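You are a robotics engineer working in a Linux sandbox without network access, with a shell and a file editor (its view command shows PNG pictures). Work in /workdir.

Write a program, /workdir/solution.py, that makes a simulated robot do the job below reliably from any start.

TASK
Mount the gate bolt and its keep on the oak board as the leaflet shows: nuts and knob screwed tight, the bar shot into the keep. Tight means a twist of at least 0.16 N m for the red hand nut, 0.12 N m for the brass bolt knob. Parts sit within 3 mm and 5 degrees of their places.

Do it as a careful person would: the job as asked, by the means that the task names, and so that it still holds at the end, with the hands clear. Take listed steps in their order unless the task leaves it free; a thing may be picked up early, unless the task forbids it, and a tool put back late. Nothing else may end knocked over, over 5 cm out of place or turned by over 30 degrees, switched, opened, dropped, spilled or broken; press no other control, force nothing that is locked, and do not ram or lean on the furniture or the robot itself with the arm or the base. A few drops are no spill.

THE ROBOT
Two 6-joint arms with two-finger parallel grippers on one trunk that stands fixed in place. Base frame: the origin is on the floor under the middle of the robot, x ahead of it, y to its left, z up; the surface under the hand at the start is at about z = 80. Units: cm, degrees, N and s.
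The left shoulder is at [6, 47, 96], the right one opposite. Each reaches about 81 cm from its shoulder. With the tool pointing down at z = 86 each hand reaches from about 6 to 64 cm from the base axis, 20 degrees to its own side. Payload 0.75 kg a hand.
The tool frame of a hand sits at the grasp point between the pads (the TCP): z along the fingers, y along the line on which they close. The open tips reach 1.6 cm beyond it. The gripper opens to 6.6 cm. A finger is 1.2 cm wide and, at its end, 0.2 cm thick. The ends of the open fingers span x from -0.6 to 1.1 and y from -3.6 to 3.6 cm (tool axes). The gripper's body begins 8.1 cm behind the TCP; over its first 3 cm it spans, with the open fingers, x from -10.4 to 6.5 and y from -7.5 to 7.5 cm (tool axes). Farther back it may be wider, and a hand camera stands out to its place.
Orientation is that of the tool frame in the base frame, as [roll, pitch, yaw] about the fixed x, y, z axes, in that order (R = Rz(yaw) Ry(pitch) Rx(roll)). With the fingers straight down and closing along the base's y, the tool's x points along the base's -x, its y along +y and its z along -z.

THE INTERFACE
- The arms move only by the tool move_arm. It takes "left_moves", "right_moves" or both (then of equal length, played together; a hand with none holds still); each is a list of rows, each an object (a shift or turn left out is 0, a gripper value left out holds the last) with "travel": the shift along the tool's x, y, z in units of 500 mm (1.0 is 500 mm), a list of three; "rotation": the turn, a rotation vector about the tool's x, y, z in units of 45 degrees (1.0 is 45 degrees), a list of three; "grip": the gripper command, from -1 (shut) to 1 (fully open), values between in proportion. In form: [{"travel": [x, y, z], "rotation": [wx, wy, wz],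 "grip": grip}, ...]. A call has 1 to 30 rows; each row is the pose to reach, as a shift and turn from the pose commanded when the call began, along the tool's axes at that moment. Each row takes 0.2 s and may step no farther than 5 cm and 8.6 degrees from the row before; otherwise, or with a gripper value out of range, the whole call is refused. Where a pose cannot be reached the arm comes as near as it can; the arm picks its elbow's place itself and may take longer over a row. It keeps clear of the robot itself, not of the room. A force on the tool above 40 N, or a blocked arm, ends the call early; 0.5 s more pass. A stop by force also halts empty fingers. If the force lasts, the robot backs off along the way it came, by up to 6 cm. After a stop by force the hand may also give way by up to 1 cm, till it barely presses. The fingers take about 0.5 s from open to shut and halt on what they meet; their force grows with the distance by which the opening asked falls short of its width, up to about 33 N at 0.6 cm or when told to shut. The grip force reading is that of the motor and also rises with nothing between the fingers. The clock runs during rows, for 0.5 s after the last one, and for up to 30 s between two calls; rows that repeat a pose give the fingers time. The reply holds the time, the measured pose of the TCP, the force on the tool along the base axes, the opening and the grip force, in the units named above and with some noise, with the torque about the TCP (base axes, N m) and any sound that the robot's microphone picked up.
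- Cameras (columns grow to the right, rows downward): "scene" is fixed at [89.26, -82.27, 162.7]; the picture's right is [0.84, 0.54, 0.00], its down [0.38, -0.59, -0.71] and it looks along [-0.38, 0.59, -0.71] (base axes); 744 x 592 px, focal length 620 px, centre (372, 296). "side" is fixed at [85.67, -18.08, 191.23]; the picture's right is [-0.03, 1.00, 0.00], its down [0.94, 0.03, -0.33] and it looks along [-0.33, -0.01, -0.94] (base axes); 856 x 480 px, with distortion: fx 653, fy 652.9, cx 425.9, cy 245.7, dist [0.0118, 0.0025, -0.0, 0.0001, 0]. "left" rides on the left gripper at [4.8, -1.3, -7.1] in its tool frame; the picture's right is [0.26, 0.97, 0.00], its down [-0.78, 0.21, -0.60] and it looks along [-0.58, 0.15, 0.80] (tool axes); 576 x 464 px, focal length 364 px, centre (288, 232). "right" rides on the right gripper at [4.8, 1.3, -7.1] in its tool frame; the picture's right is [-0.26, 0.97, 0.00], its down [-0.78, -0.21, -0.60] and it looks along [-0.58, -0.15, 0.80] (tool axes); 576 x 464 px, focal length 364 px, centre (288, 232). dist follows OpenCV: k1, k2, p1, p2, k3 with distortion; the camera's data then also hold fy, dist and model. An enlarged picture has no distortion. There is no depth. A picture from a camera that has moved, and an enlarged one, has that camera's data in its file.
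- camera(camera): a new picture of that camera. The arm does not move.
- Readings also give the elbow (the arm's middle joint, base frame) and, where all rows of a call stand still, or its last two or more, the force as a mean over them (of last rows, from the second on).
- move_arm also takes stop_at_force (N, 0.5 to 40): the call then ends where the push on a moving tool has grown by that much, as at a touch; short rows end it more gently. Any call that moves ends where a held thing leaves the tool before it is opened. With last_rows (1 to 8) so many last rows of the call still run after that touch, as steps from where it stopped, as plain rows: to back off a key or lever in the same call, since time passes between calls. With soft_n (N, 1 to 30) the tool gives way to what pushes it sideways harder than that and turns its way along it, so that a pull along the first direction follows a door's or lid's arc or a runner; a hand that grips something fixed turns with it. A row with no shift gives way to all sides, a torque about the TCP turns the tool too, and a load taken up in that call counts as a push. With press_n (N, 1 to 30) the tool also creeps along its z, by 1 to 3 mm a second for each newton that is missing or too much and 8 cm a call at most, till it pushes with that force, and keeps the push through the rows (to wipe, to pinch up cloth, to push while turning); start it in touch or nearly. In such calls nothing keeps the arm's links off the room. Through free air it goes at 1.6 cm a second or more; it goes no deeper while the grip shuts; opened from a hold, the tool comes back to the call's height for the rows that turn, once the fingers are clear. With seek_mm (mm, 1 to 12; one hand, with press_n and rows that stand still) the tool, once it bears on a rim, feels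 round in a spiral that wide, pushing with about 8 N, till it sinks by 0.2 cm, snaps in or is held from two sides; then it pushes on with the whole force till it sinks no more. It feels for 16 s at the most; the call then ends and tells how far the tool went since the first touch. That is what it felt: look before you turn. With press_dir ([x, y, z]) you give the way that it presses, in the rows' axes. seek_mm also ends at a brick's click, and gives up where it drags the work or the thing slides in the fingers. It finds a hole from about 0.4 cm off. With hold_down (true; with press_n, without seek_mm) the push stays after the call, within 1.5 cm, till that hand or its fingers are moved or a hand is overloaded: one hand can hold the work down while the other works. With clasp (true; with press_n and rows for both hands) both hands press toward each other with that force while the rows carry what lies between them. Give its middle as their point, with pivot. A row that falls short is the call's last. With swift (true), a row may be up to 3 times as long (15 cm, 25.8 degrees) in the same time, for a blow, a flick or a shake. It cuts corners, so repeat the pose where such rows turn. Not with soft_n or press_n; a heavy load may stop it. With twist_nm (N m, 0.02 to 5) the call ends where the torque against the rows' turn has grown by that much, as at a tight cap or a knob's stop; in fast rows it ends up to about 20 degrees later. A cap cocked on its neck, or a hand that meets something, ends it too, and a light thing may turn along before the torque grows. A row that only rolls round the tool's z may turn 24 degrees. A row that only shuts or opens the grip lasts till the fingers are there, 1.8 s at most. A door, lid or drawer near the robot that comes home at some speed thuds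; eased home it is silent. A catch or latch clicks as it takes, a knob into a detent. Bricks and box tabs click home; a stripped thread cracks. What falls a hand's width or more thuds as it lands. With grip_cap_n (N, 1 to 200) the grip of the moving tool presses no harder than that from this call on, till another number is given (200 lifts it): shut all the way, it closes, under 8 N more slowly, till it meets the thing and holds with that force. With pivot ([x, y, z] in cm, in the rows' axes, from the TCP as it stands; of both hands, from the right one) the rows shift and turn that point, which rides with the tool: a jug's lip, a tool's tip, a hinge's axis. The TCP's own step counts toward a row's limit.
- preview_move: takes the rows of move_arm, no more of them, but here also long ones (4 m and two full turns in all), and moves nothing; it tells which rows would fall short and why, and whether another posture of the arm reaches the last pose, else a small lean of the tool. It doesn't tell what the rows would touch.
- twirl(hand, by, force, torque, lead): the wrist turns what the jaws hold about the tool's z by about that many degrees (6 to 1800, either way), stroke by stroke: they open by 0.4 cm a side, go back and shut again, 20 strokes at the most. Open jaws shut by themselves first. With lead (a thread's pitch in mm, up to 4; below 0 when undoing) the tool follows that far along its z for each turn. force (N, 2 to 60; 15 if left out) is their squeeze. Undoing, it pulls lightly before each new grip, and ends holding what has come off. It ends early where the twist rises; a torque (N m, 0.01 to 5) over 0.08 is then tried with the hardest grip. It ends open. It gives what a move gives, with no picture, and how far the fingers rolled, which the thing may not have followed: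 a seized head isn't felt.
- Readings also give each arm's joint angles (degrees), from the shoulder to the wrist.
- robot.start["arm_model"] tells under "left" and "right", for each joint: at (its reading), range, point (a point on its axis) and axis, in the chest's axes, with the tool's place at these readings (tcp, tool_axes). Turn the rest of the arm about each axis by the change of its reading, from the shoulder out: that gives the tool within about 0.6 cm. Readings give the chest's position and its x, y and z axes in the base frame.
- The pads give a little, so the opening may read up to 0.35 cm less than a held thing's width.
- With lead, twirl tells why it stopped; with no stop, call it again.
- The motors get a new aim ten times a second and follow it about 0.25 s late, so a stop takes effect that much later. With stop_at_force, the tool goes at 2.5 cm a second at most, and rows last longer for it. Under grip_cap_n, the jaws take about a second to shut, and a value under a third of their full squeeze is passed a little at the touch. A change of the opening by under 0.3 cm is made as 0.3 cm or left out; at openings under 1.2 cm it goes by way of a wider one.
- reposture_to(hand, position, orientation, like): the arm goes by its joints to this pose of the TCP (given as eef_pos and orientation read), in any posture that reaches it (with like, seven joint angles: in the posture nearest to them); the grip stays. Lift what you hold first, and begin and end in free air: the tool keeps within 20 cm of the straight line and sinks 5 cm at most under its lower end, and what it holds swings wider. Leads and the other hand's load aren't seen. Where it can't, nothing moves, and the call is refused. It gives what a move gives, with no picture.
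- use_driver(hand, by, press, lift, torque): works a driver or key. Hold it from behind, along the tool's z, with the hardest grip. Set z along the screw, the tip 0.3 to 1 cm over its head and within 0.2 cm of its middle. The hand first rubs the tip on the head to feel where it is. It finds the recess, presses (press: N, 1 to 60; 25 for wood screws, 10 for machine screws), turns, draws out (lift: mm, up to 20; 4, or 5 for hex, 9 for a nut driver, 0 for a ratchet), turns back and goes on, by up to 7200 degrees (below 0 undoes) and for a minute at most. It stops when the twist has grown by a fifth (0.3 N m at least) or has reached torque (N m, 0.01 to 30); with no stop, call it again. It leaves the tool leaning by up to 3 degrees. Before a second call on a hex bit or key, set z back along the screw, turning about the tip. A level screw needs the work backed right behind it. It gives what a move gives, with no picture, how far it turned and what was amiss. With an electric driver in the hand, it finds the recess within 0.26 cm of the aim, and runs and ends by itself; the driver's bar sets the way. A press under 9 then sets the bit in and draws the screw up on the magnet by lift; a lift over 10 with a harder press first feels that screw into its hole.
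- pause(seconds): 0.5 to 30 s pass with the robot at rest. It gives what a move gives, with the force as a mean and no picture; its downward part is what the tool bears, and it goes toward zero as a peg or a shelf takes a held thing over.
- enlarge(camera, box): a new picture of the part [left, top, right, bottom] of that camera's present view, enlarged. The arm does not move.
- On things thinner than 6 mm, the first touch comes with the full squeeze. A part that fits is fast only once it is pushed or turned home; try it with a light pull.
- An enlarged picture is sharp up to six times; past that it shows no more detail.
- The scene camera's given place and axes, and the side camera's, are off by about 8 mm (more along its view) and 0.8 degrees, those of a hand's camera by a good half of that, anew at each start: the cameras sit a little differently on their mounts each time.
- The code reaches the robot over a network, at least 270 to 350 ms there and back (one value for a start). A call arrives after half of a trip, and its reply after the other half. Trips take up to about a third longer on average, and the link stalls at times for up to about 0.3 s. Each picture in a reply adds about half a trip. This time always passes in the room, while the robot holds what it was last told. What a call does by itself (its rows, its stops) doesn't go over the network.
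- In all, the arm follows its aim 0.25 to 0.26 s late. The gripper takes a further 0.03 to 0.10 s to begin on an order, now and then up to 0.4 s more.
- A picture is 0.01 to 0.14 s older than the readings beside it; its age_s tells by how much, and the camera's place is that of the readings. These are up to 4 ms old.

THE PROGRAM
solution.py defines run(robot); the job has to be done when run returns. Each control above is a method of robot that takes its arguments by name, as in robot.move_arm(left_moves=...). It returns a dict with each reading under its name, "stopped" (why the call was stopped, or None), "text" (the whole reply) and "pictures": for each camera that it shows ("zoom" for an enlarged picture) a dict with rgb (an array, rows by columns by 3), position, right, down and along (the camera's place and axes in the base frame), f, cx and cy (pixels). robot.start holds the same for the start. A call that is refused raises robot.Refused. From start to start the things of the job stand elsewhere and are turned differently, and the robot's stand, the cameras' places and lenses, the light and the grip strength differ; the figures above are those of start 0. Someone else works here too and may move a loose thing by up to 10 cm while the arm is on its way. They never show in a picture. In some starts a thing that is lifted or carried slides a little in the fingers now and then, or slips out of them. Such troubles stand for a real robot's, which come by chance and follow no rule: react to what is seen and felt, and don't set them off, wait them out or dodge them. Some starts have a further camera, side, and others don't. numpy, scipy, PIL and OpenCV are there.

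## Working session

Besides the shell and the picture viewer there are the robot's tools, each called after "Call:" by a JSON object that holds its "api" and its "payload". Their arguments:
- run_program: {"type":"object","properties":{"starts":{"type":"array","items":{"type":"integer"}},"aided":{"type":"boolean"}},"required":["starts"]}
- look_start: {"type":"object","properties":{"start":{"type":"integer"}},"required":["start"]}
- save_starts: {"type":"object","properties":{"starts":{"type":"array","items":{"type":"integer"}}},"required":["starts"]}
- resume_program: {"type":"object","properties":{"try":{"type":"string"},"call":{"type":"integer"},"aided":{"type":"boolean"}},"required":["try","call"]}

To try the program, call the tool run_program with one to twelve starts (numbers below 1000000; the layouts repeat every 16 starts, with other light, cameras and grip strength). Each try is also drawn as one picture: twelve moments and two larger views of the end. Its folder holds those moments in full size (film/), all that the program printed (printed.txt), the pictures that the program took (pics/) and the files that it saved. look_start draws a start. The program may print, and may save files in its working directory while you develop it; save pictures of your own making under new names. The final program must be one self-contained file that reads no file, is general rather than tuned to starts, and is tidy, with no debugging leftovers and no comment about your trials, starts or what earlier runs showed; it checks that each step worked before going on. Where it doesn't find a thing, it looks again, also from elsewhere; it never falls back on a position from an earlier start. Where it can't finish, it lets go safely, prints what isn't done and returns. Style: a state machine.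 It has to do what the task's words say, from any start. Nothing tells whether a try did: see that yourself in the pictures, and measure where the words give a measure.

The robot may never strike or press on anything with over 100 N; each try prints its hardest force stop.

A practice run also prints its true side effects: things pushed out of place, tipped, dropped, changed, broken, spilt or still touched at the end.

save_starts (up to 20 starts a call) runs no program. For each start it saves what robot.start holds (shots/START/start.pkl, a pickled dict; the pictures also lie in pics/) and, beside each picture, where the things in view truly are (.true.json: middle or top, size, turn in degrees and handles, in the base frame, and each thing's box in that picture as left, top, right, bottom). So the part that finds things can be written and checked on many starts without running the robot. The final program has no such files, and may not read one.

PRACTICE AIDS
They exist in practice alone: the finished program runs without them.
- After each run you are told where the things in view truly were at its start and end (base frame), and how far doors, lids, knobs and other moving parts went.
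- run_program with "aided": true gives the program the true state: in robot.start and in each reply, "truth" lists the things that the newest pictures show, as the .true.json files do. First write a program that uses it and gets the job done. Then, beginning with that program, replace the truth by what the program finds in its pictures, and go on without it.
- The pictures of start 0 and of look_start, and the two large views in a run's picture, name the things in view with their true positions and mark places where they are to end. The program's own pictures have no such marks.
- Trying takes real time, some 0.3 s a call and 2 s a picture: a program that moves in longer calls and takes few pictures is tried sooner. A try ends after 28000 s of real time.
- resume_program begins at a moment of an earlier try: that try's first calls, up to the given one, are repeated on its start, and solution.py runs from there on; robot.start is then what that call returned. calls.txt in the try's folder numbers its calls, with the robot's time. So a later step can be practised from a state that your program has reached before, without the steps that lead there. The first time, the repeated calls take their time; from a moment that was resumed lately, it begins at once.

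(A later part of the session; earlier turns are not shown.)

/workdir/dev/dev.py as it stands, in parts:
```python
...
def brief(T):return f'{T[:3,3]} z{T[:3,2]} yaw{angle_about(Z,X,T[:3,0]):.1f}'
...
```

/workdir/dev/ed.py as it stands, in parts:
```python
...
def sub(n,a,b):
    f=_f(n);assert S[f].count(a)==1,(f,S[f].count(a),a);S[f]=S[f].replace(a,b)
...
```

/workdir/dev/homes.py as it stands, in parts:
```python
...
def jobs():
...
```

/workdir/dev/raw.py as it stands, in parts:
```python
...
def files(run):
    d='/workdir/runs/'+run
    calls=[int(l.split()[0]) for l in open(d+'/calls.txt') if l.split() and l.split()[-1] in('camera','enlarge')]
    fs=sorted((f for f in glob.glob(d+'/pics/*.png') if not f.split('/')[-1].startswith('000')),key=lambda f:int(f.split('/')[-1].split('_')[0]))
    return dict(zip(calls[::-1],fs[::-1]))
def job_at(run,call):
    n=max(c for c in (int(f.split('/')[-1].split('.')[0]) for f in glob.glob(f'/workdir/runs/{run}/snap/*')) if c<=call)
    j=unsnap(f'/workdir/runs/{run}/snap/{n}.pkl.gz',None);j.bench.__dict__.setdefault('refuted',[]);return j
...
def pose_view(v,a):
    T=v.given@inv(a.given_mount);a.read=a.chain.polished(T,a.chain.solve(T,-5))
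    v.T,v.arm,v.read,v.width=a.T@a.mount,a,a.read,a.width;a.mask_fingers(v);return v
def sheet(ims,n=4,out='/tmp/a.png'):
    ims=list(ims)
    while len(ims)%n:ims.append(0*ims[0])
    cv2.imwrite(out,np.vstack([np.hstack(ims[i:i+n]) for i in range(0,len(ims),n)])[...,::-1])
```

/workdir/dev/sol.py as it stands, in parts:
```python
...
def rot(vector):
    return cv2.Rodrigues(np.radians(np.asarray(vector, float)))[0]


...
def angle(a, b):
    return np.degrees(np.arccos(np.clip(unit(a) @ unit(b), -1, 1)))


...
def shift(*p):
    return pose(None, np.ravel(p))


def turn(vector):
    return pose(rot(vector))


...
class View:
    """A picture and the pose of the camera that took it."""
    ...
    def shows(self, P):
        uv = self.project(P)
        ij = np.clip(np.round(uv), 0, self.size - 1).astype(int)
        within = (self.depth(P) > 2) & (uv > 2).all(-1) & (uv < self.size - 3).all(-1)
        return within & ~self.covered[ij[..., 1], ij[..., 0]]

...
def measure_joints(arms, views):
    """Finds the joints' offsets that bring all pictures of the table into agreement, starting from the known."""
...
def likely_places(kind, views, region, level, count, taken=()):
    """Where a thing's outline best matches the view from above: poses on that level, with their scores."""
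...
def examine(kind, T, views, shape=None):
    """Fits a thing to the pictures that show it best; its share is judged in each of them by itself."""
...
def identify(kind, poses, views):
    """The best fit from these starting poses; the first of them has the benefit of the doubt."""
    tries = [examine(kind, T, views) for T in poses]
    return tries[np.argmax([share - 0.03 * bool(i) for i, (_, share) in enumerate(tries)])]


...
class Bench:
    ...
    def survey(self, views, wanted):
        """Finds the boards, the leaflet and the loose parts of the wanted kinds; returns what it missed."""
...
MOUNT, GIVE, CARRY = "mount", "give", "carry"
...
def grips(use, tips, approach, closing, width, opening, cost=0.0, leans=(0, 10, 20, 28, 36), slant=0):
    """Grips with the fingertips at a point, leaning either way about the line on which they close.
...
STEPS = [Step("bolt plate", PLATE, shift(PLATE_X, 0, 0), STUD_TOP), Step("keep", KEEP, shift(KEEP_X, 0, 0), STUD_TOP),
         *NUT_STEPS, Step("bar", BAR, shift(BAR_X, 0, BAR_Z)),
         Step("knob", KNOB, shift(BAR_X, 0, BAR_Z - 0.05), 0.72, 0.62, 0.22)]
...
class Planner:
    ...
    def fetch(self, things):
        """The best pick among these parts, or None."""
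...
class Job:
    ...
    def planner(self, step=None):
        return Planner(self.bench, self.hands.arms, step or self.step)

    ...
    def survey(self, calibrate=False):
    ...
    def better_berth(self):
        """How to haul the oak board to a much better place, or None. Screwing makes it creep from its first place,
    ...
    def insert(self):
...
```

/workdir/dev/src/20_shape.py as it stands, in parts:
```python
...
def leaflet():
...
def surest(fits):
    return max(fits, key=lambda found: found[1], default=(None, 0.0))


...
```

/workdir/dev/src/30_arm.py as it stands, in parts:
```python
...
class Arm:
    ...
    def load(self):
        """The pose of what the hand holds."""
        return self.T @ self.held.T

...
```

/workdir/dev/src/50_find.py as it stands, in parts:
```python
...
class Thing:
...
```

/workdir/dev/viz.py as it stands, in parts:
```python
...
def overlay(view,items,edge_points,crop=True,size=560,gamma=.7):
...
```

```bash
cd /workdir; python dev/ed.py <<'E'
sub(60,"""    + [grip for side in (-1, 1) for grip in grips(GIVE, (0.4, 0, 1.3), rot(15 * Y)[:, 0], side * Y, 1.94, 3.6, 1, (0, 10))],""","""    + [grip for closing in (Y, -Y)
       for grip in grips(GIVE, (0.4, 0, 1.3), rot(15 * Y)[:, 0], closing, 1.94, 3.6, 1, (0, 10))],""")
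E
python dev/lint.py; cat dev/raw.py; sed -n 290,320p dev/src/50_find.py
cat > /tmp/t1.py <<'E'
import sys;sys.path.insert(0,'/workdir/dev')
from homes import *
for L,(run,j) in jobs().items():
    B=j.bench;was=B.oak.T;out=[];t=time.time()
    loose=B.loose
    for k in (1,2,3,4,5,6):
        j.todo=STEPS[k:];j.step=STEPS[k];B.mounted={s.name:Thing(s.kind,s.place) for s in STEPS[:k]}
        B.loose=[x for x in loose if x.kind in [s.kind for s in j.todo]]
        p=j.better_berth()
        if p:
            out.append(f'{j.step.name}:{p.arm.side[0]}{(p.spot-B.home)[:2,3]}');B.oak.T=p.spot
    j.todo=[];B.loose=[];B.mounted={s.name:Thing(s.kind,s.place) for s in STEPS}
    p=j.better_berth()
    print(L,run,was[:2,3],out,p and p.spot[:2,3],f'{time.time()-t:.1f}s',flush=True)
E
python /tmp/t1.py
```

```text
edited
import sys;sys.path.insert(0,'/workdir/dev')
import glob,json,functools
from dev import *
@functools.cache
def files(run):
    d='/workdir/runs/'+run
    calls=[int(l.split()[0]) for l in open(d+'/calls.txt') if l.split() and l.split()[-1] in('camera','enlarge')]
    fs=sorted((f for f in glob.glob(d+'/pics/*.png') if not f.split('/')[-1].startswith('000')),key=lambda f:int(f.split('/')[-1].split('_')[0]))
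    return dict(zip(calls[::-1],fs[::-1]))
def job_at(run,call):
    n=max(c for c in (int(f.split('/')[-1].split('.')[0]) for f in glob.glob(f'/workdir/runs/{run}/snap/*')) if c<=call)
    j=unsnap(f'/workdir/runs/{run}/snap/{n}.pkl.gz',None);j.bench.__dict__.setdefault('refuted',[]);return j
def raw(run,call,job=None,width=None):
    """the view at that call, with its pose as the program had it"""
    f=files(run)[call];p=json.load(open(f[:-4]+'.json'));p['rgb']=cv2.imread(f)[...,::-1].copy();v=View(p)
    job=job or job_at(run,call)
    for l in open(f'/workdir/runs/{run}/moves.txt'):
        if int(l.split()[0])<call:
            job.hands.arms[l.split()[2]=='l'].width=float(l.split(' w')[1].split()[0])
    best=None
    for a in job.hands.arms:
        T=v.given@inv(a.given_mount);q=a.chain.solve(T,-5)
        if q is not None and (best is None or abs(q[0]-45)<best[0]):best=(abs(q[0]-45),a,a.chain.polished(T,q))
    if best is None:return v
    return v
def pose_view(v,a):
    T=v.given@inv(a.given_mount);a.read=a.chain.polished(T,a.chain.solve(T,-5))
    v.T,v.arm,v.read,v.width=a.T@a.mount,a,a.read,a.width;a.mask_fingers(v);return v
def sheet(ims,n=4,out='/tmp/a.png'):
    ims=list(ims)
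    while len(ims)%n:ims.append(0*ims[0])
    cv2.imwrite(out,np.vstack([np.hstack(ims[i:i+n]) for i in range(0,len(ims),n)])[...,::-1])
        for thing in self.things(but):
            if thing is not self.tray:
                height[under(thing.boxes, self.grid, 1.3)] = 9
        height[self.grid[..., 0] < self.front + 2] = 9
        return height

    def clutter(self):
        """Boxes round what else stands on the table, of which nothing is known but that it isn't wood."""
        strange = ~self.table & ~under(self.boxes(), self.grid, 2.5) & (self.grid[..., 0] > self.front + 2)
        outlines, _ = cv2.findContours(strange.astype("u1"), cv2.RETR_EXTERNAL, cv2.CHAIN_APPROX_SIMPLE)
        rectangles = [cv2.minAreaRect(outline) for outline in outlines if cv2.contourArea(outline) > 12]
        return [(pose(rot(yaw * Z), self.grid[0, 0] + [x / 2, y / 2, 0]), np.array([a / 4, b / 4, 3.5]))
                for (x, y), (a, b), yaw in rectangles]

    def assembly(self, but=None, marks=None):
        """The shape of the oak board with what is mounted on it; one part may be left in only to hide the rest."""
        parts = {name: (thing.kind.detailed, thing.T) for name, thing in self.mounted.items()}
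        screens = [parts.pop(but)] if but in parts else []
        return Group([(OAK.shape, np.eye(4)), *parts.values()], screens, marks)

    def fit_part(self, name, kind, T, views, sigma, spans):
        """Fits a part that the oak board and the other parts on it partly hide."""
        screens = [(shape, inv(T) @ self.oak.T @ place) for shape, place in self.assembly(name).members]
        return fit([(Group([(kind.detailed, np.eye(4))], screens), view) for view in views], T, sigma, spans)

    def refit(self, name, views, sigma, spans):
        """Measures anew where on the oak board a mounted part is; returns the share of its edges that were found."""
        part = self.mounted[name]
        T, share = surest(self.fit_part(name, part.kind, self.oak.T @ part.T, views, sigma, rounds)
                          for rounds in (spans, spans[-2:]))
        if part.kind is KNOB and share < 0.55:  # it may have slid along with the barTraceback (most recent call last):
  File "/workdir/dev/dev.py", line 73, in g
    try:log(name,after(a,k,r))
        ~~~^^^^^^^^^^^^^^^^^^^
  File "/workdir/dev/dev.py", line 10, in log
    def log(*a):G.f.write(f'[{G.n} {G.clock:.0f}s] '+' '.join(str(x) for x in a)+'\n');G.f.flush()
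                ^^^^^^^^^
AttributeError: 'NoneType' object has no attribute 'write'

During handling of the above exception, another exception occurred:

Traceback (most recent call last):
  File "/tmp/t1.py", line 9, in <module>
    p=j.better_berth()
  File "/workdir/dev/dev.py", line 74, in g
    except Exception as e:log(name,'log fail',repr(e))
                          ~~~^^^^^^^^^^^^^^^^^^^^^^^^^
  File "/workdir/dev/dev.py", line 10, in log
    def log(*a):G.f.write(f'[{G.n} {G.clock:.0f}s] '+' '.join(str(x) for x in a)+'\n');G.f.flush()
                ^^^^^^^^^
AttributeError: 'NoneType' object has no attribute 'write'
```

```bash
cd /workdir; echo "G.f=open('/tmp/trace.txt','w');G.fits=None" >> dev/raw.py; python /tmp/t1.py
```

```text
1 042_start81 [ 34.98 -25.51] [] None 0.2s
2 042_start82 [ 44.65 -10.12] [] None 0.2s
3 045_start83 [ 39.26 -24.74] [] None 0.2s
4 042_start84 [ 45.17 -30.3 ] [] None 0.2s
5 042_start69 [ 40.32 -30.76] [] None 0.2s
6 039_start70 [ 46.08 -14.27] [] None 0.2s
7 042_start71 [35.38 -9.73] [] None 0.2s
8 042_start88 [ 50.08 -25.55] [] None 0.2s
9 042_start89 [ 35.47 -14.64] [] None 0.2s
10 039_start74 [ 35.27 -14.88] [] None 0.2s
11 042_start75 [ 41.35 -20.16] [] None 0.2s
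12 045_start108 [ 45.69 -10.44] ['nut 3:l[0.  2.5]', 'bar:l[0. 0.]'] None 1.3s
13 039_start77 [ 44.97 -25.14] [] None 0.2s
14 039_start78 [ 44.83 -29.96] [] None 0.2s
15 042_start79 [ 40.66 -15.19] [] None 0.3s
```

```bash
cd /workdir; cat dev/fetchtest.py; echo ------; cat dev/firsttest.py; echo ------; cat dev/src/30_arm.py; cat dev/src/40_calib.py
```

```text
import sys;sys.path.insert(0,'/workdir/dev')
from raw import *
G.f=open('/dev/null','w')
for run,call in(('037_start52',95),('037_start57',621)):
    j=job_at(run,call);pl=j.planner();th=[t for t in j.bench.loose if t.kind is j.step.kind][0]
    t=time.time();p=pl.fetch([th]);print(run,p and (p.arm.side,p.grip.use,round(p.cost,1),p.grip.width,p.grip.opening,round(angle((th.T@p.T)[:3,2],-Z)),p.spot is not None and p.spot[:3,3]),time.time()-t)
------
import sys;sys.path.insert(0,'/workdir/dev')
from raw import *
import dev,re
G.f=open('/dev/null','w');ims=[]
for f in sorted(glob.glob('/workdir/runs/037*/trace.txt')):
  run=f.split('/')[-2]
  for l in open(f):
    m=re.match(r'\[(\d+) \d+s\] identify knob share ([\d.]+)',l)
    if m:
        c=int(m[1]);job=job_at(run,c-1);a=job.arm;v=raw(run,c,job);a.width=6.6 if a.opening>5 else a.opening;pose_view(v,a);T0=job.choice.thing.T
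        T,s=examine(KNOB,T0,[v])
        mid=T0@shift(0,0,3)
        starts=[mid@shift(0,y,z)@turn(yaw*X)@shift(0,0,-3) for y,z,yaw in[(0,0,0),(.6,0,0),(-.6,0,0),(0,.7,0),(0,-.7,0),(0,0,12),(0,0,-12)]]
        R=[examine(KNOB,S,[v]) for S in starts];T2,s2=surest(R)
        print(run[-2:],c,m[2],f'{s:.2f}',Thing(KNOB,T).middle,'multi',[round(float(r[1]),2) for r in R],Thing(KNOB,T2).middle,round(T2[2,2],2))
        ims.append(label(overlay(v,[(KNOB.shape,T2)],edge_points,size=300),f'{run[-2:]} {c}'))
sheet(ims,5)
------


# ---------------------------------------------------------------- the arms

class Setback(Exception):
    """A step did not go as planned."""


class Chain:
    """An arm's six turning joints, from the robot's own description of them."""

    def __init__(self, start, side):
        model = start["arm_model"][side]
        chest = pose(squared_up(start["chest axes"]), start["chest position"])
        self.used = [i for i, (low, high) in enumerate(model["range"]) if high > low]
        self.low, self.high = np.array(model["range"])[self.used].T
        self.at = np.array(model["at"])[self.used]
        self.points = apply(chest, np.array(model["point"])[self.used])
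        self.axes = unit(np.array(model["axis"])[self.used] @ chest[:3, :3].T)
        self.tool = chest @ pose(squared_up(model["tool_axes"]), model["tcp"])
        straight_wrist = np.r_[self.at[:3], 0, 0, 0]
        self.tool, self.axes, self.points = self.links(straight_wrist)
        self.at, self.shoulder = straight_wrist, self.points[1]
        self.wrist = apply(inv(self.tool), self.points[4])
        self.length = np.linalg.norm(np.diff(self.points[[1, 2, 4]], axis=0), axis=1).sum()

    def links(self, q):
        """The tool's pose, the joints' axes and a point on each."""
        R, p, axes, points = np.eye(3), np.zeros(3), [], []
        for axis, point, change in zip(self.axes, self.points, q - self.at):
            axes.append(R @ axis)
            points.append(R @ point + p)
            step = rot(axis * change)
            R, p = R @ step, p + R @ (point - step @ point)
        return pose(R, p) @ self.tool, np.array(axes), np.array(points)

    def forward(self, q):
        return self.links(q)[0]

    def slopes(self, q):
        T, axes, points = self.links(q)
        return np.vstack([np.radians(np.cross(axes, T[:3, 3] - points)).T, axes.T])

    def polished(self, T, q):
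        for _ in range(3):
            J = self.slopes(q)
            q = q + np.linalg.solve(J.T @ J + 1e-6 * np.eye(6), J.T @ difference(T, self.forward(q)))
        return q

    def solve(self, T, margin=4.0):
        """The joint angles for the pose T, elbow up and that far within their ranges, or None."""
        shoulder, elbow, wrist = self.points[[1, 2, 4]]
        upper, fore = elbow - shoulder, wrist - elbow
        goal = apply(T, self.wrist) - shoulder
        a, b = np.linalg.norm(upper), np.linalg.norm(fore)
        cosine = (goal @ goal - a * a - b * b) / (2 * a * b)
        if abs(cosine) >= 1:
            return None
        base = angle_about(self.axes[0], upper + fore, goal)
        bend = np.degrees(np.arccos(cosine)) - angle(upper, fore)
        R0, R2 = rot(self.axes[0] * base), rot(self.axes[2] * bend)
        lift = angle_about(self.axes[1], upper + R2 @ fore, R0.T @ goal)
        B = np.stack([self.axes[3], self.axes[4], np.cross(self.axes[3], self.axes[4])], 1)
        W = B.T @ (R0 @ rot(self.axes[1] * lift) @ R2).T @ T[:3, :3] @ self.tool[:3, :3].T @ B
        hand = np.arctan2([W[1, 0], np.hypot(W[1, 0], W[2, 0]), W[0, 1]], [-W[2, 0], W[0, 0], W[0, 2]])
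        q = self.at + np.r_[base, lift, bend, np.degrees(hand)]
        inside = (q > self.low + margin).all() and (q < self.high - margin).all()
        return q if inside and q[4] > 2.5 * margin and q[2] > 2 * margin else None


class Arm:
    """One arm, steered by its joints. Poses are true ones, as far as the calibration knows them."""

    FRICTION = np.array([0.12, 0.8, 0.28, 0.1, 0.1, 0.1])  # degrees by which each joint trails its aim
    GIVE = np.array([0, 0.17, 0.2, 0.5, 0.35, 0])  # degrees by which it gives, for a load of 1 N at 57 cm
    LEARNING = np.array([0.7, 0.5, 0.25, 0.25, 0.15, 0.4])
    WIDEST = 6.6

    def __init__(self, robot, side):
        self.robot, self.side, self.sign = robot, side, 1 if side == "left" else -1
        self.chain = Chain(robot.start, side)
        self.offsets, self.heading, self.sag = np.zeros((3, 6))
        self.take(robot.start)
        self.aim, self.opening = self.read.copy(), self.WIDEST
        self.astray = False  # whether the robot may have set its aim elsewhere than self.aim
        self.held = self.grip = None  # a Thing with its pose in the tool's frame, and the Grip on it
        self.lens = View(robot.start["pictures"][side])
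        self.mount = self.given_mount = inv(self.T) @ self.lens.given

    @property
    def q(self):
        return self.read + self.offsets

    @property
    def T(self):
        return self.chain.forward(self.q)

    @property
    def load(self):
        """The pose of what the hand holds."""
        return self.T @ self.held.T

    def take(self, reply):
        R = Rotation.from_euler("xyz", reply[f"{self.side}_orientation"], degrees=True).as_matrix()
        rough = np.array(reply[f"{self.side}_joint angles"])[self.chain.used]
        self.read = self.chain.polished(pose(R, reply[f"{self.side}_eef_pos"]), rough)
        self.width, self.reply = reply[f"{self.side}_grip_width"], reply
        return reply

    def play(self, rows, **options):
        """One call of rows (shift, turn); true if a torque that was asked for ended it."""
        moves = [dict(travel=list(p / 50), rotation=list(w / 45), grip=self.opening / 3.3 - 1) for p, w in rows]
        try:
            stopped = self.take(self.robot.move_arm(**{f"{self.side}_moves": moves}, **options))["stopped"]
        except self.robot.Refused as refusal:
            raise Setback(f"a move of the {self.side} arm was refused: {refusal}")
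        self.astray |= bool(stopped) or "out of reach" in self.reply["text"]
        if stopped:
            self.aim, self.heading = self.read.copy(), np.zeros(6)
            if "torque" not in stopped or "twist_nm" not in options:
                raise Setback(f"the {self.side} arm {stopped}")
        return bool(stopped)

    def realign(self):
        """Sets the robot's aim to self.aim outright, if it may have strayed; rows only ever shift it."""
        if not self.astray:
            return
        T, like = self.chain.forward(self.aim), self.reply[f"{self.side}_joint angles"]
        orientation = Rotation.from_matrix(T[:3, :3]).as_euler("xyz", degrees=True)
        with contextlib.suppress(self.robot.Refused):
            self.take(self.robot.reposture_to(hand=self.side, position=list(T[:3, 3]), orientation=list(orientation),
                                              like=list(like)))
            self.astray, self.sag = False, self.sag * (self.GIVE > 0)

    def spaced(self, aims):
        """These aims, with more between those that are too far apart for one row."""
        steps = [self.aim]
        for aim in aims:
            d = difference(self.chain.forward(aim), self.chain.forward(steps[-1]))
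            count = 1 + int(max(np.linalg.norm(d[:3]) / 4.5, np.linalg.norm(d[3:]) / 8.3))
            steps += list(np.linspace(steps[-1], aim, count + 1)[1:])
        return steps[1:]

    def send(self, aims, **options):
        aims = self.spaced(aims)
        while len(aims):
            start, rows, w = inv(self.chain.forward(self.aim)), [], np.zeros(3)
            for aim in aims[:30]:
                D = start @ self.chain.forward(aim)
                short = rotvec(D[:3, :3])
                w = min(short, short - 360 * unit(short), key=lambda v: np.linalg.norm(v - w))
                rows.append((D[:3, 3], w))
            if self.play(rows, **options):
                return True
            self.aim, aims = aims[len(rows) - 1], aims[len(rows):]
        return False

    def follow(self, path, learn=True, press=0.0, **options):
        """Takes the joints along a path, each aimed ahead by what its friction and its load hold it back.
        Where the hand is to touch nothing, what it then misses is learnt as sag. Where it bears on something,
        it can press straight down by so many newtons; a deeper aim alone would also push it outward."""
        last, lead, aims = self.q, self.aim - self.read, []
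        moved = self.GIVE * press > 0
        droop = ((self.held.kind.weight if self.held else 0) - press) * self.chain.slopes(path[-1])[2] * self.GIVE
        for i, q in enumerate(path):
            moving = np.abs(q - last) > 0.02
            self.heading, last = np.where(moving, np.sign(q - last), self.heading), np.where(moving, q, last)
            moved |= moving
            gain = 0.65 if i < len(path) - 1 else 1.0
            lead = lead + gain * moved * (self.heading * self.FRICTION + self.sag + droop - lead)
            aims.append(last - self.offsets + lead)
        stopped = self.send(aims, **options)
        if learn and not stopped:
            self.sag = self.sag + self.LEARNING * np.clip(path[-1] - self.q, -0.8, 0.8) * moved
        return stopped

    def roll(self, degrees, rests=1):
        """Turns the last joint alone, after the jaws have reached their opening."""
        turns = np.r_[np.linspace(0, degrees, int(abs(degrees) / 22) + 2), [degrees] * rests]
        self.play([(np.zeros(3), w * Z) for w in turns])
        self.aim[5] += degrees
        self.heading[5], self.astray = np.sign(degrees), True

    def joints_for(self, T):
        q = self.chain.solve(T, 0.5)
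        if q is None:
            raise Setback(f"the {self.side} arm cannot reach that far")
        return self.chain.polished(T, q)

    def within_reach(self, T, limit=2.0):
        """The pose T, drawn towards the shoulder by what the arm lacks in reach, if that is within the limit."""
        inward = unit((self.chain.shoulder - T[:3, 3]) * [1, 1, 0])
        poses = (shift(way * inward) @ T for way in np.linspace(0, limit, 9))
        return next((A for A in poses if self.chain.solve(A, 2.0) is not None), T)

    def paced(self, route, speed):
        """Rows along a finely sampled route of joint angles, easing in and out; speed is in cm a row."""
        poses = [self.chain.forward(q) for q in route]
        steps = np.array([difference(b, a) for a, b in zip(poses, poses[1:])])
        effort = np.maximum(np.linalg.norm(steps[:, :3], axis=1) / speed,
                            np.linalg.norm(steps[:, 3:], axis=1) / min(6.5, 4 * speed))
        way = np.r_[0, np.cumsum(effort + 1e-6)]
        count = int(np.ceil(way[-1])) + 2
        pace = np.minimum(1, np.minimum(np.arange(1, count + 1) / 2, np.arange(count, 0, -1) / 2.5))
        marks = np.cumsum(pace) / pace.sum() * way[-1]
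        return list(np.stack([np.interp(marks, way, joint) for joint in np.transpose(route)], 1))

    def slide_to(self, T, speed=1.5, learn=True):
        """Moves the tool along a straight line."""
        start = self.T
        path = self.paced([self.q] + [self.joints_for(between(start, T, t / 8)) for t in range(1, 9)], speed)
        self.follow(path + path[-1:], learn)

    def miss(self, T, point=(0, 0, 0)):
        """How far a point of the tool, and the tool's turn, are from what the pose T asks."""
        return difference(T @ shift(point), self.T @ shift(point))

    def trim(self, T, point=(0, 0, 0), free=Z, slack=0.25):
        """A small step towards T. The point is held to its place across the direction free; the wrist,
        which has the least friction, does what is too fine for the large joints."""
        J = self.chain.slopes(self.q)
        J[:3] += np.radians(np.cross(J[3:].T, self.T[:3, :3] @ point)).T
        W = np.zeros((6, 6))
        W[:3, :3] = (np.eye(3) - np.outer(free, free)) / 0.02 + np.outer(free, free) / slack
        W[3:, 3:] = np.diag([1 / 0.7, 1 / 0.7, 1 / 0.25])
        effort = np.diag(np.array([0.2, 0.3, 0.3, 0.5, 0.5, 1.0]) ** -2)
        wanted, use = W @ self.miss(T, point), np.ones(6, bool)
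        for _ in range(2):
            A = W @ J * use
            step = np.linalg.solve(A.T @ A + effort, A.T @ wanted)
            use &= (np.abs(step) > [0.1, 0.25, 0.2, 0.04, 0.04, 0.08]) | (step * self.heading > 0.02)
        self.follow([self.q + step * t for t in (0.5, 0.85, 1, 1)])

    def settle(self, T, point=(0, 0, 0), free=Z, within=0.05, slack=0.25):
        """Trims until the point is that near its place; returns what is left."""
        for attempt in range(5):
            miss = self.miss(T, point)
            along = miss[:3] @ free
            across = np.linalg.norm(miss[:3] - along * free)
            near = across < within + 0.012 * attempt and abs(along) < slack
            if attempt == 4 or near and np.abs(miss[3:]).max() < 1.2:
                return across
            self.trim(T, point, free, slack)

    def jaws(self, opening, force=200):
        self.opening = float(np.clip(opening, 0, self.WIDEST))
        self.play([(np.zeros(3), np.zeros(3))], grip_cap_n=force)

    @property
    def twist(self):
        """The torque with which the hand turns what it holds about the fingers' axis."""
        return -self.T[:3, 2] @ self.reply[f"{self.side}_moment"]

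    def look(self, points=None, margin=0.6):
        """A picture from the hand's camera, enlarged round the given points if there are any."""
        if points is None:
            picture = self.robot.camera(camera=self.side)["pictures"][self.side]
        else:
            lens = self.lens
            lens.T = self.T @ self.mount
            uv = np.clip(lens.project(points), 0, lens.size)
            pad = margin * lens.f / max(np.median(lens.depth(points)), 3.0)
            half = lens.size / 2 * np.clip(((np.ptp(uv, axis=0) + 2 * pad) / lens.size).max(), 0.2, 1.0)
            middle = np.clip((uv.min(0) + uv.max(0)) / 2, half, lens.size - half)
            box = [int(round(v)) for v in np.r_[middle - half, middle + half]]
            picture = self.robot.enlarge(camera=self.side, box=box)["pictures"]["zoom"]
        view = View(picture)
        self.read = self.chain.polished(view.given @ inv(self.given_mount), self.read)
        view.T, view.arm, view.read, view.width = self.T @ self.mount, self, self.read, self.width
        self.mask_fingers(view)
        return view

    def bulk(self, q, opening):
        """The hand and the arm at these joint angles, as balls."""
        T, _, joints = self.chain.links(q)
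        links = [[*(joints[a] + t * (joints[b] - joints[a])), 4] for a, b in ((4, 2), (2, 1))
                 for t in (0, 0.25, 0.5, 0.75)]
        return np.vstack([placed(T, hand_balls(round(opening, 1), self.sign)), links])

    def mask_fingers(self, view, own=True):
        """Marks what the fingers hide in a picture, from the hand's own camera or from another."""
        T, width = (view.T @ inv(self.mount), view.width) if own else (self.T, self.width)
        view.covered[:] = False
        for side in (-1, 1):
            tip, knuckle, root = (finger_corners(side, width, length) for length in (0, 4.0, 7.5))
            view.cover(apply(T, np.vstack([tip, knuckle, root])), 0.006 * view.f)
            view.cover(apply(T, np.vstack([knuckle, root, knuckle + [0, 5 * side, 0], root + [0, 3 * side, 0]])))


# ---------------------------------------------------------------- calibration

def measure_mount(arm):
    """Finds where the camera sits on the hand, from the fingers at three openings."""
    sights = []
    for opening in (4.2, 2.2, arm.WIDEST):
        arm.jaws(opening)
        view = arm.look()
        view.T, view.covered[:] = arm.mount, False
        sights.append((fingers(arm.width), view))
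    spans = (1.2, 0.8, 0.5, 0.3, 0.15, 0.1)
    T, share = surest(fit(sights, shift(arm.mount[:3, 2] * d), [0.8] * 3 + [0.6] * 3, spans, np.eye(4))
                      for d in (0, -1, 1))
    if share > 0.5:
        arm.mount = inv(T) @ arm.mount
    return share > 0.5


def level_grid(low, high, z, scale):
    x, y = np.meshgrid(np.arange(low[0], high[0], 1 / scale), np.arange(low[1], high[1], 1 / scale))
    return np.stack([x, y, np.full_like(x, z)], -1)


def from_above(view, grid):
    """The picture laid onto a grid of points, and which of them it shows."""
    uv = np.clip(view.project(grid), -5, 5000).astype("f4")
    return cv2.remap(view.rgb, uv, None, cv2.INTER_CUBIC, borderMode=cv2.BORDER_REPLICATE), view.shows(grid)


def table_matches(views):
    """Spots on the table seen in two pictures: the two pictures' numbers and the two rays."""
    low, scale = np.array([15, -50]), 10
    grid, sift, found = level_grid(low, (80, 60), TABLE, scale), cv2.SIFT_create(contrastThreshold=0.01), []
    for view in views:
        image, shown = from_above(view, grid)
        wooden = shown & (image[..., 0].astype(int) - image[..., 2] > 50) & (view.depth(grid) < 50)
        spots, codes = sift.detectAndCompute(image[..., 1].copy(), cv2.erode(wooden.astype("u1"), np.ones((9, 9))))
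        xy = np.array([spot.pt for spot in spots]).reshape(-1, 2) / scale + low
        rays = (np.c_[xy, np.full(len(xy), TABLE)] - view.T[:3, 3]) @ view.T[:3, :3]
        found.append((xy, rays / rays[:, 2:], codes))
    matches = []
    for i, j in itertools.combinations(range(len(views)), 2):
        (xy1, rays1, codes1), (xy2, rays2, codes2) = found[i], found[j]
        if min(len(xy1), len(xy2)) < 10:
            continue
        pairs = [(m.queryIdx, m.trainIdx) for m, second in cv2.BFMatcher().knnMatch(codes1, codes2, k=2)
                 if m.distance < 0.85 * second.distance and np.linalg.norm(xy1[m.queryIdx] - xy2[m.trainIdx]) < 8]
        if len(pairs) >= 10:
            a, b = np.array(pairs).T
            agree = np.flatnonzero(cv2.findHomography(xy1[a], xy2[b], cv2.RANSAC, 0.12)[1])
            if len(agree) >= 10:
                matches += [(i, j, *rays1[a[k]], *rays2[b[k]]) for k in agree[::1 + len(agree) // 30]]
    return np.array(matches).reshape(-1, 8)


def measure_joints(arms, views):
    """Finds the joints' offsets that bring all pictures of the table into agreement, starting from the known."""
    matches = table_matches(views)
    first, second = matches[:, :2].T.astype(int)
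    sigma = np.r_[np.tile([0.7, 1.0, 1.0, 2.5, 2.5, 2.0], len(arms)),
                  np.tile([0.1, 0.15, 0.15, 0.3, 0.3, 0.3], len(views))]

    def cameras(x):
        offsets, play = np.split(x.reshape(-1, 6), [len(arms)])
        return np.array([view.arm.chain.forward(view.read + offsets[arms.index(view.arm)] + extra) @ view.arm.mount
                         for view, extra in zip(views, play)])

    def misfit(x):
        C = cameras(x)
        d = np.einsum("nij,nj->ni", C[first, :3, :3], matches[:, 2:5])
        P = C[first, :3, 3] + d * ((TABLE - C[first, 2, 3]) / d[:, 2])[:, None]
        Q = np.einsum("nji,nj->ni", C[second, :3, :3], P - C[second, :3, 3])
        return ((Q[:, :2] / Q[:, 2:] - matches[:, 5:7]) * views[0].f).ravel()

    x = known = np.r_[np.ravel([arm.offsets for arm in arms]), np.zeros(6 * len(views))]
    for tolerance in (30, 10, 4, 2, 1, 1):
        r = misfit(x)
        J = np.stack([(misfit(x + 1e-3 * e) - r) / 1e-3 for e in np.eye(len(x))], 1)
        w = 1 / (1 + (r / tolerance) ** 2)
        H = J.T @ (J * w[:, None]) + np.diag(sigma ** -2)
        x = x - np.linalg.solve(H, J.T @ (w * r) + (x - known) / sigma ** 2)
    for arm, offsets in zip(arms, x.reshape(-1, 6)):
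        arm.offsets = offsets.copy()
    for view, T in zip(views, cameras(x)):
        view.T = T
    good = np.abs(misfit(x)).reshape(-1, 2).max(1) < 1.5
    return [sum(views[i].arm is arm or views[j].arm is arm for i, j in zip(first[good], second[good]))
            for arm in arms]
```

```bash
cd /workdir; sed -n 198,242p runs/044_start83/calls.txt | tr '\n' ';'; cat > dev/surv.py <<'E'
import sys;sys.path.insert(0,'/workdir/dev')
from raw import *
def survey_views(run,c0,c1,job,calib=False):
    views=[]
    for c,f in sorted(files(run).items()):
        if c0<=c<=c1 and f.endswith(('_left.png','_right.png')):
            p=json.load(open(f[:-4]+'.json'));p['rgb']=cv2.imread(f)[...,::-1].copy();v=View(p)
            a=job.hands.arms[f.endswith('_left.png')];a.width=6.6;pose_view(v,a)
            if views and np.linalg.norm(views[-1].T[:3,3]-v.T[:3,3])<.5:views.pop()
            views.append(v)
    return views
E
cat > /tmp/t2.py <<'E'
import sys;sys.path.insert(0,'/workdir/dev')
from surv import *
j=job_at('045_start83',100);B=j.bench
views=survey_views('044_start83',200,239,j);print(len(views),measure_joints(j.hands.arms,views))
B.mounted={STEPS[0].name:Thing(PLATE,STEPS[0].place)};j.todo=STEPS[1:];j.step=STEPS[1]
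t=time.time();print([k.name for k in B.survey(views,[s.kind for s in j.todo])],time.time()-t)
for x in B.loose:print(x.kind.name,brief(x.T))
k=[x for x in B.loose if x.kind is KEEP]
if k:
    t=time.time();p=j.planner().fetch(k);print(p and (p.arm.side,p.grip.use,round(p.cost,1),p.grip.width,p.grip.opening,round(angle((k[0].T@p.T)[:3,2],-Z)),p.spot is not None and p.spot[:3,3]),time.time()-t)
    vs=sorted(views,key=lambda v:-v.shows(k[0].corners).mean()/np.linalg.norm(v.T[:3,3]-k[0].T[:3,3]))[:4]
    sheet([overlay(v,[(KEEP.shape,k[0].T)],edge_points,size=300) for v in vs],4)
E
python /tmp/t2.py
```

```text
198 399.2 s reposture_to;199 403.3 s move_arm;200 404.6 s move_arm;201 406.9 s move_arm;202 407.2 s camera;203 410.3 s move_arm;204 410.7 s camera;205 413.3 s move_arm;206 413.6 s camera;207 417.7 s move_arm;208 418.1 s camera;209 421.5 s move_arm;210 421.9 s camera;211 424.5 s move_arm;212 424.8 s camera;213 427.3 s move_arm;214 427.6 s camera;215 430.7 s move_arm;216 431.0 s camera;217 433.6 s move_arm;218 434.0 s camera;219 436.6 s move_arm;220 437.9 s move_arm;221 440.2 s move_arm;222 440.6 s camera;223 443.6 s move_arm;224 444.0 s camera;225 446.6 s move_arm;226 447.0 s camera;227 451.0 s move_arm;228 451.4 s camera;229 454.9 s move_arm;230 455.2 s camera;231 457.9 s move_arm;232 458.2 s camera;233 460.7 s move_arm;234 461.0 s camera;235 464.1 s move_arm;236 464.4 s camera;237 467.1 s move_arm;238 467.4 s camera;239 470.0 s move_arm;240 501.1 s move_arm;241 502.8 s move_arm;242 503.8 s move_arm;18 [789, 891]
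['keep'] 26.20581316947937
nut [27.22 23.75 79.93] z[0. 0. 1.] yaw-0.0
nut [ 59.63 -15.02  79.93] z[0. 0. 1.] yaw0.0
nut [41.41  2.72 80.85] z[0. 0. 1.] yaw0.0
bar [31.56 12.3  82.27] z[-0.  0.  1.] yaw89.3
knob [44.72  8.01 81.35] z[ 0.88 -0.48 -0.04] yaw151.4
```

```bash
cd /workdir; cat >> /tmp/t2.py <<'E'
print(B.oak.T[:3,3])
region=((B.front-3,-50),(70,54));beside=B.oak.boxes+B.leaflet.boxes
for kind in (KEEP,KEEP_ON_EDGE):
  for place,score in likely_places(kind,views,region,TABLE,4,beside):
    T,share=identify(kind,[place@r for r in kind.rests],views);print(brief(place),round(score,2),'->',brief(T),round(share,2))
P=np.array([48.4,-17,81.2])
vs=sorted(views,key=lambda v:-v.shows(P[None]).mean()/np.linalg.norm(v.T[:3,3]-P))[:4]
best=[]
for yaw in range(0,360,20):
    T=shift(48.4,-17,TABLE)@turn(yaw*Z)@KEEP_ON_EDGE.rests[0]
    best.append(examine(KEEP_ON_EDGE,T,views))
print([round(float(s),2) for _,s in best]);T,s=surest(best);print(brief(T),s)
sheet([overlay(v,[(KEEP.shape,T)],edge_points,size=400) for v in vs],4)
E
python /tmp/t2.py | tail -12
```

```text
knob [44.72  8.01 81.35] z[ 0.88 -0.48 -0.04] yaw151.4
[ 39.48 -24.58  83.51]
[20.8  3.6 80. ] z[0. 0. 1.] yaw0.0 0.8 -> [20.65  3.65 81.66] z[ 0.02 -0.02  1.  ] yaw0.4 0.26
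[20.8  0.8 80. ] z[0. 0. 1.] yaw0.0 0.78 -> [20.34  0.98 82.9 ] z[ 0.03 -0.01  1.  ] yaw-0.0 0.27
[20.8  5.6 80. ] z[0. 0. 1.] yaw0.0 0.77 -> [20.83  5.42 81.06] z[-0.01  0.25  0.97] yaw-4.2 0.29
[21.  39.2 80. ] z[0. 0. 1.] yaw0.0 0.76 -> [20.65 37.77 82.66] z[-0.02 -0.    1.  ] yaw-0.4 0.15
[ 20.4 -43.4  80. ] z[0. 0. 1.] yaw180.0 0.87 -> [ 22.04 -43.02  81.79] z[-0.94  0.13 -0.33] yaw-2.3 0.3
[35.2 52.6 80. ] z[0. 0. 1.] yaw90.0 0.84 -> [36.11 52.33 81.56] z[0.04 0.99 0.1 ] yaw45.3 0.29
[21.  14.2 80. ] z[0. 0. 1.] yaw180.0 0.8 -> [22.38 14.69 83.66] z[-0.95  0.01 -0.32] yaw-11.7 0.4
[21.   2.2 80. ] z[0. 0. 1.] yaw180.0 0.8 -> [22.76  1.99 82.15] z[-0.96  0.01 -0.29] yaw1.4 0.35
[0.26, 0.21, 0.24, 0.32, 0.62, 0.62, 0.63, 0.24, 0.28, 0.3, 0.24, 0.27, 0.26, 0.25, 0.31, 0.23, 0.22, 0.23]
[ 47.56 -18.27  81.44] z[ 0.    0.96 -0.27] yaw-86.9 0.6278987016292269
```

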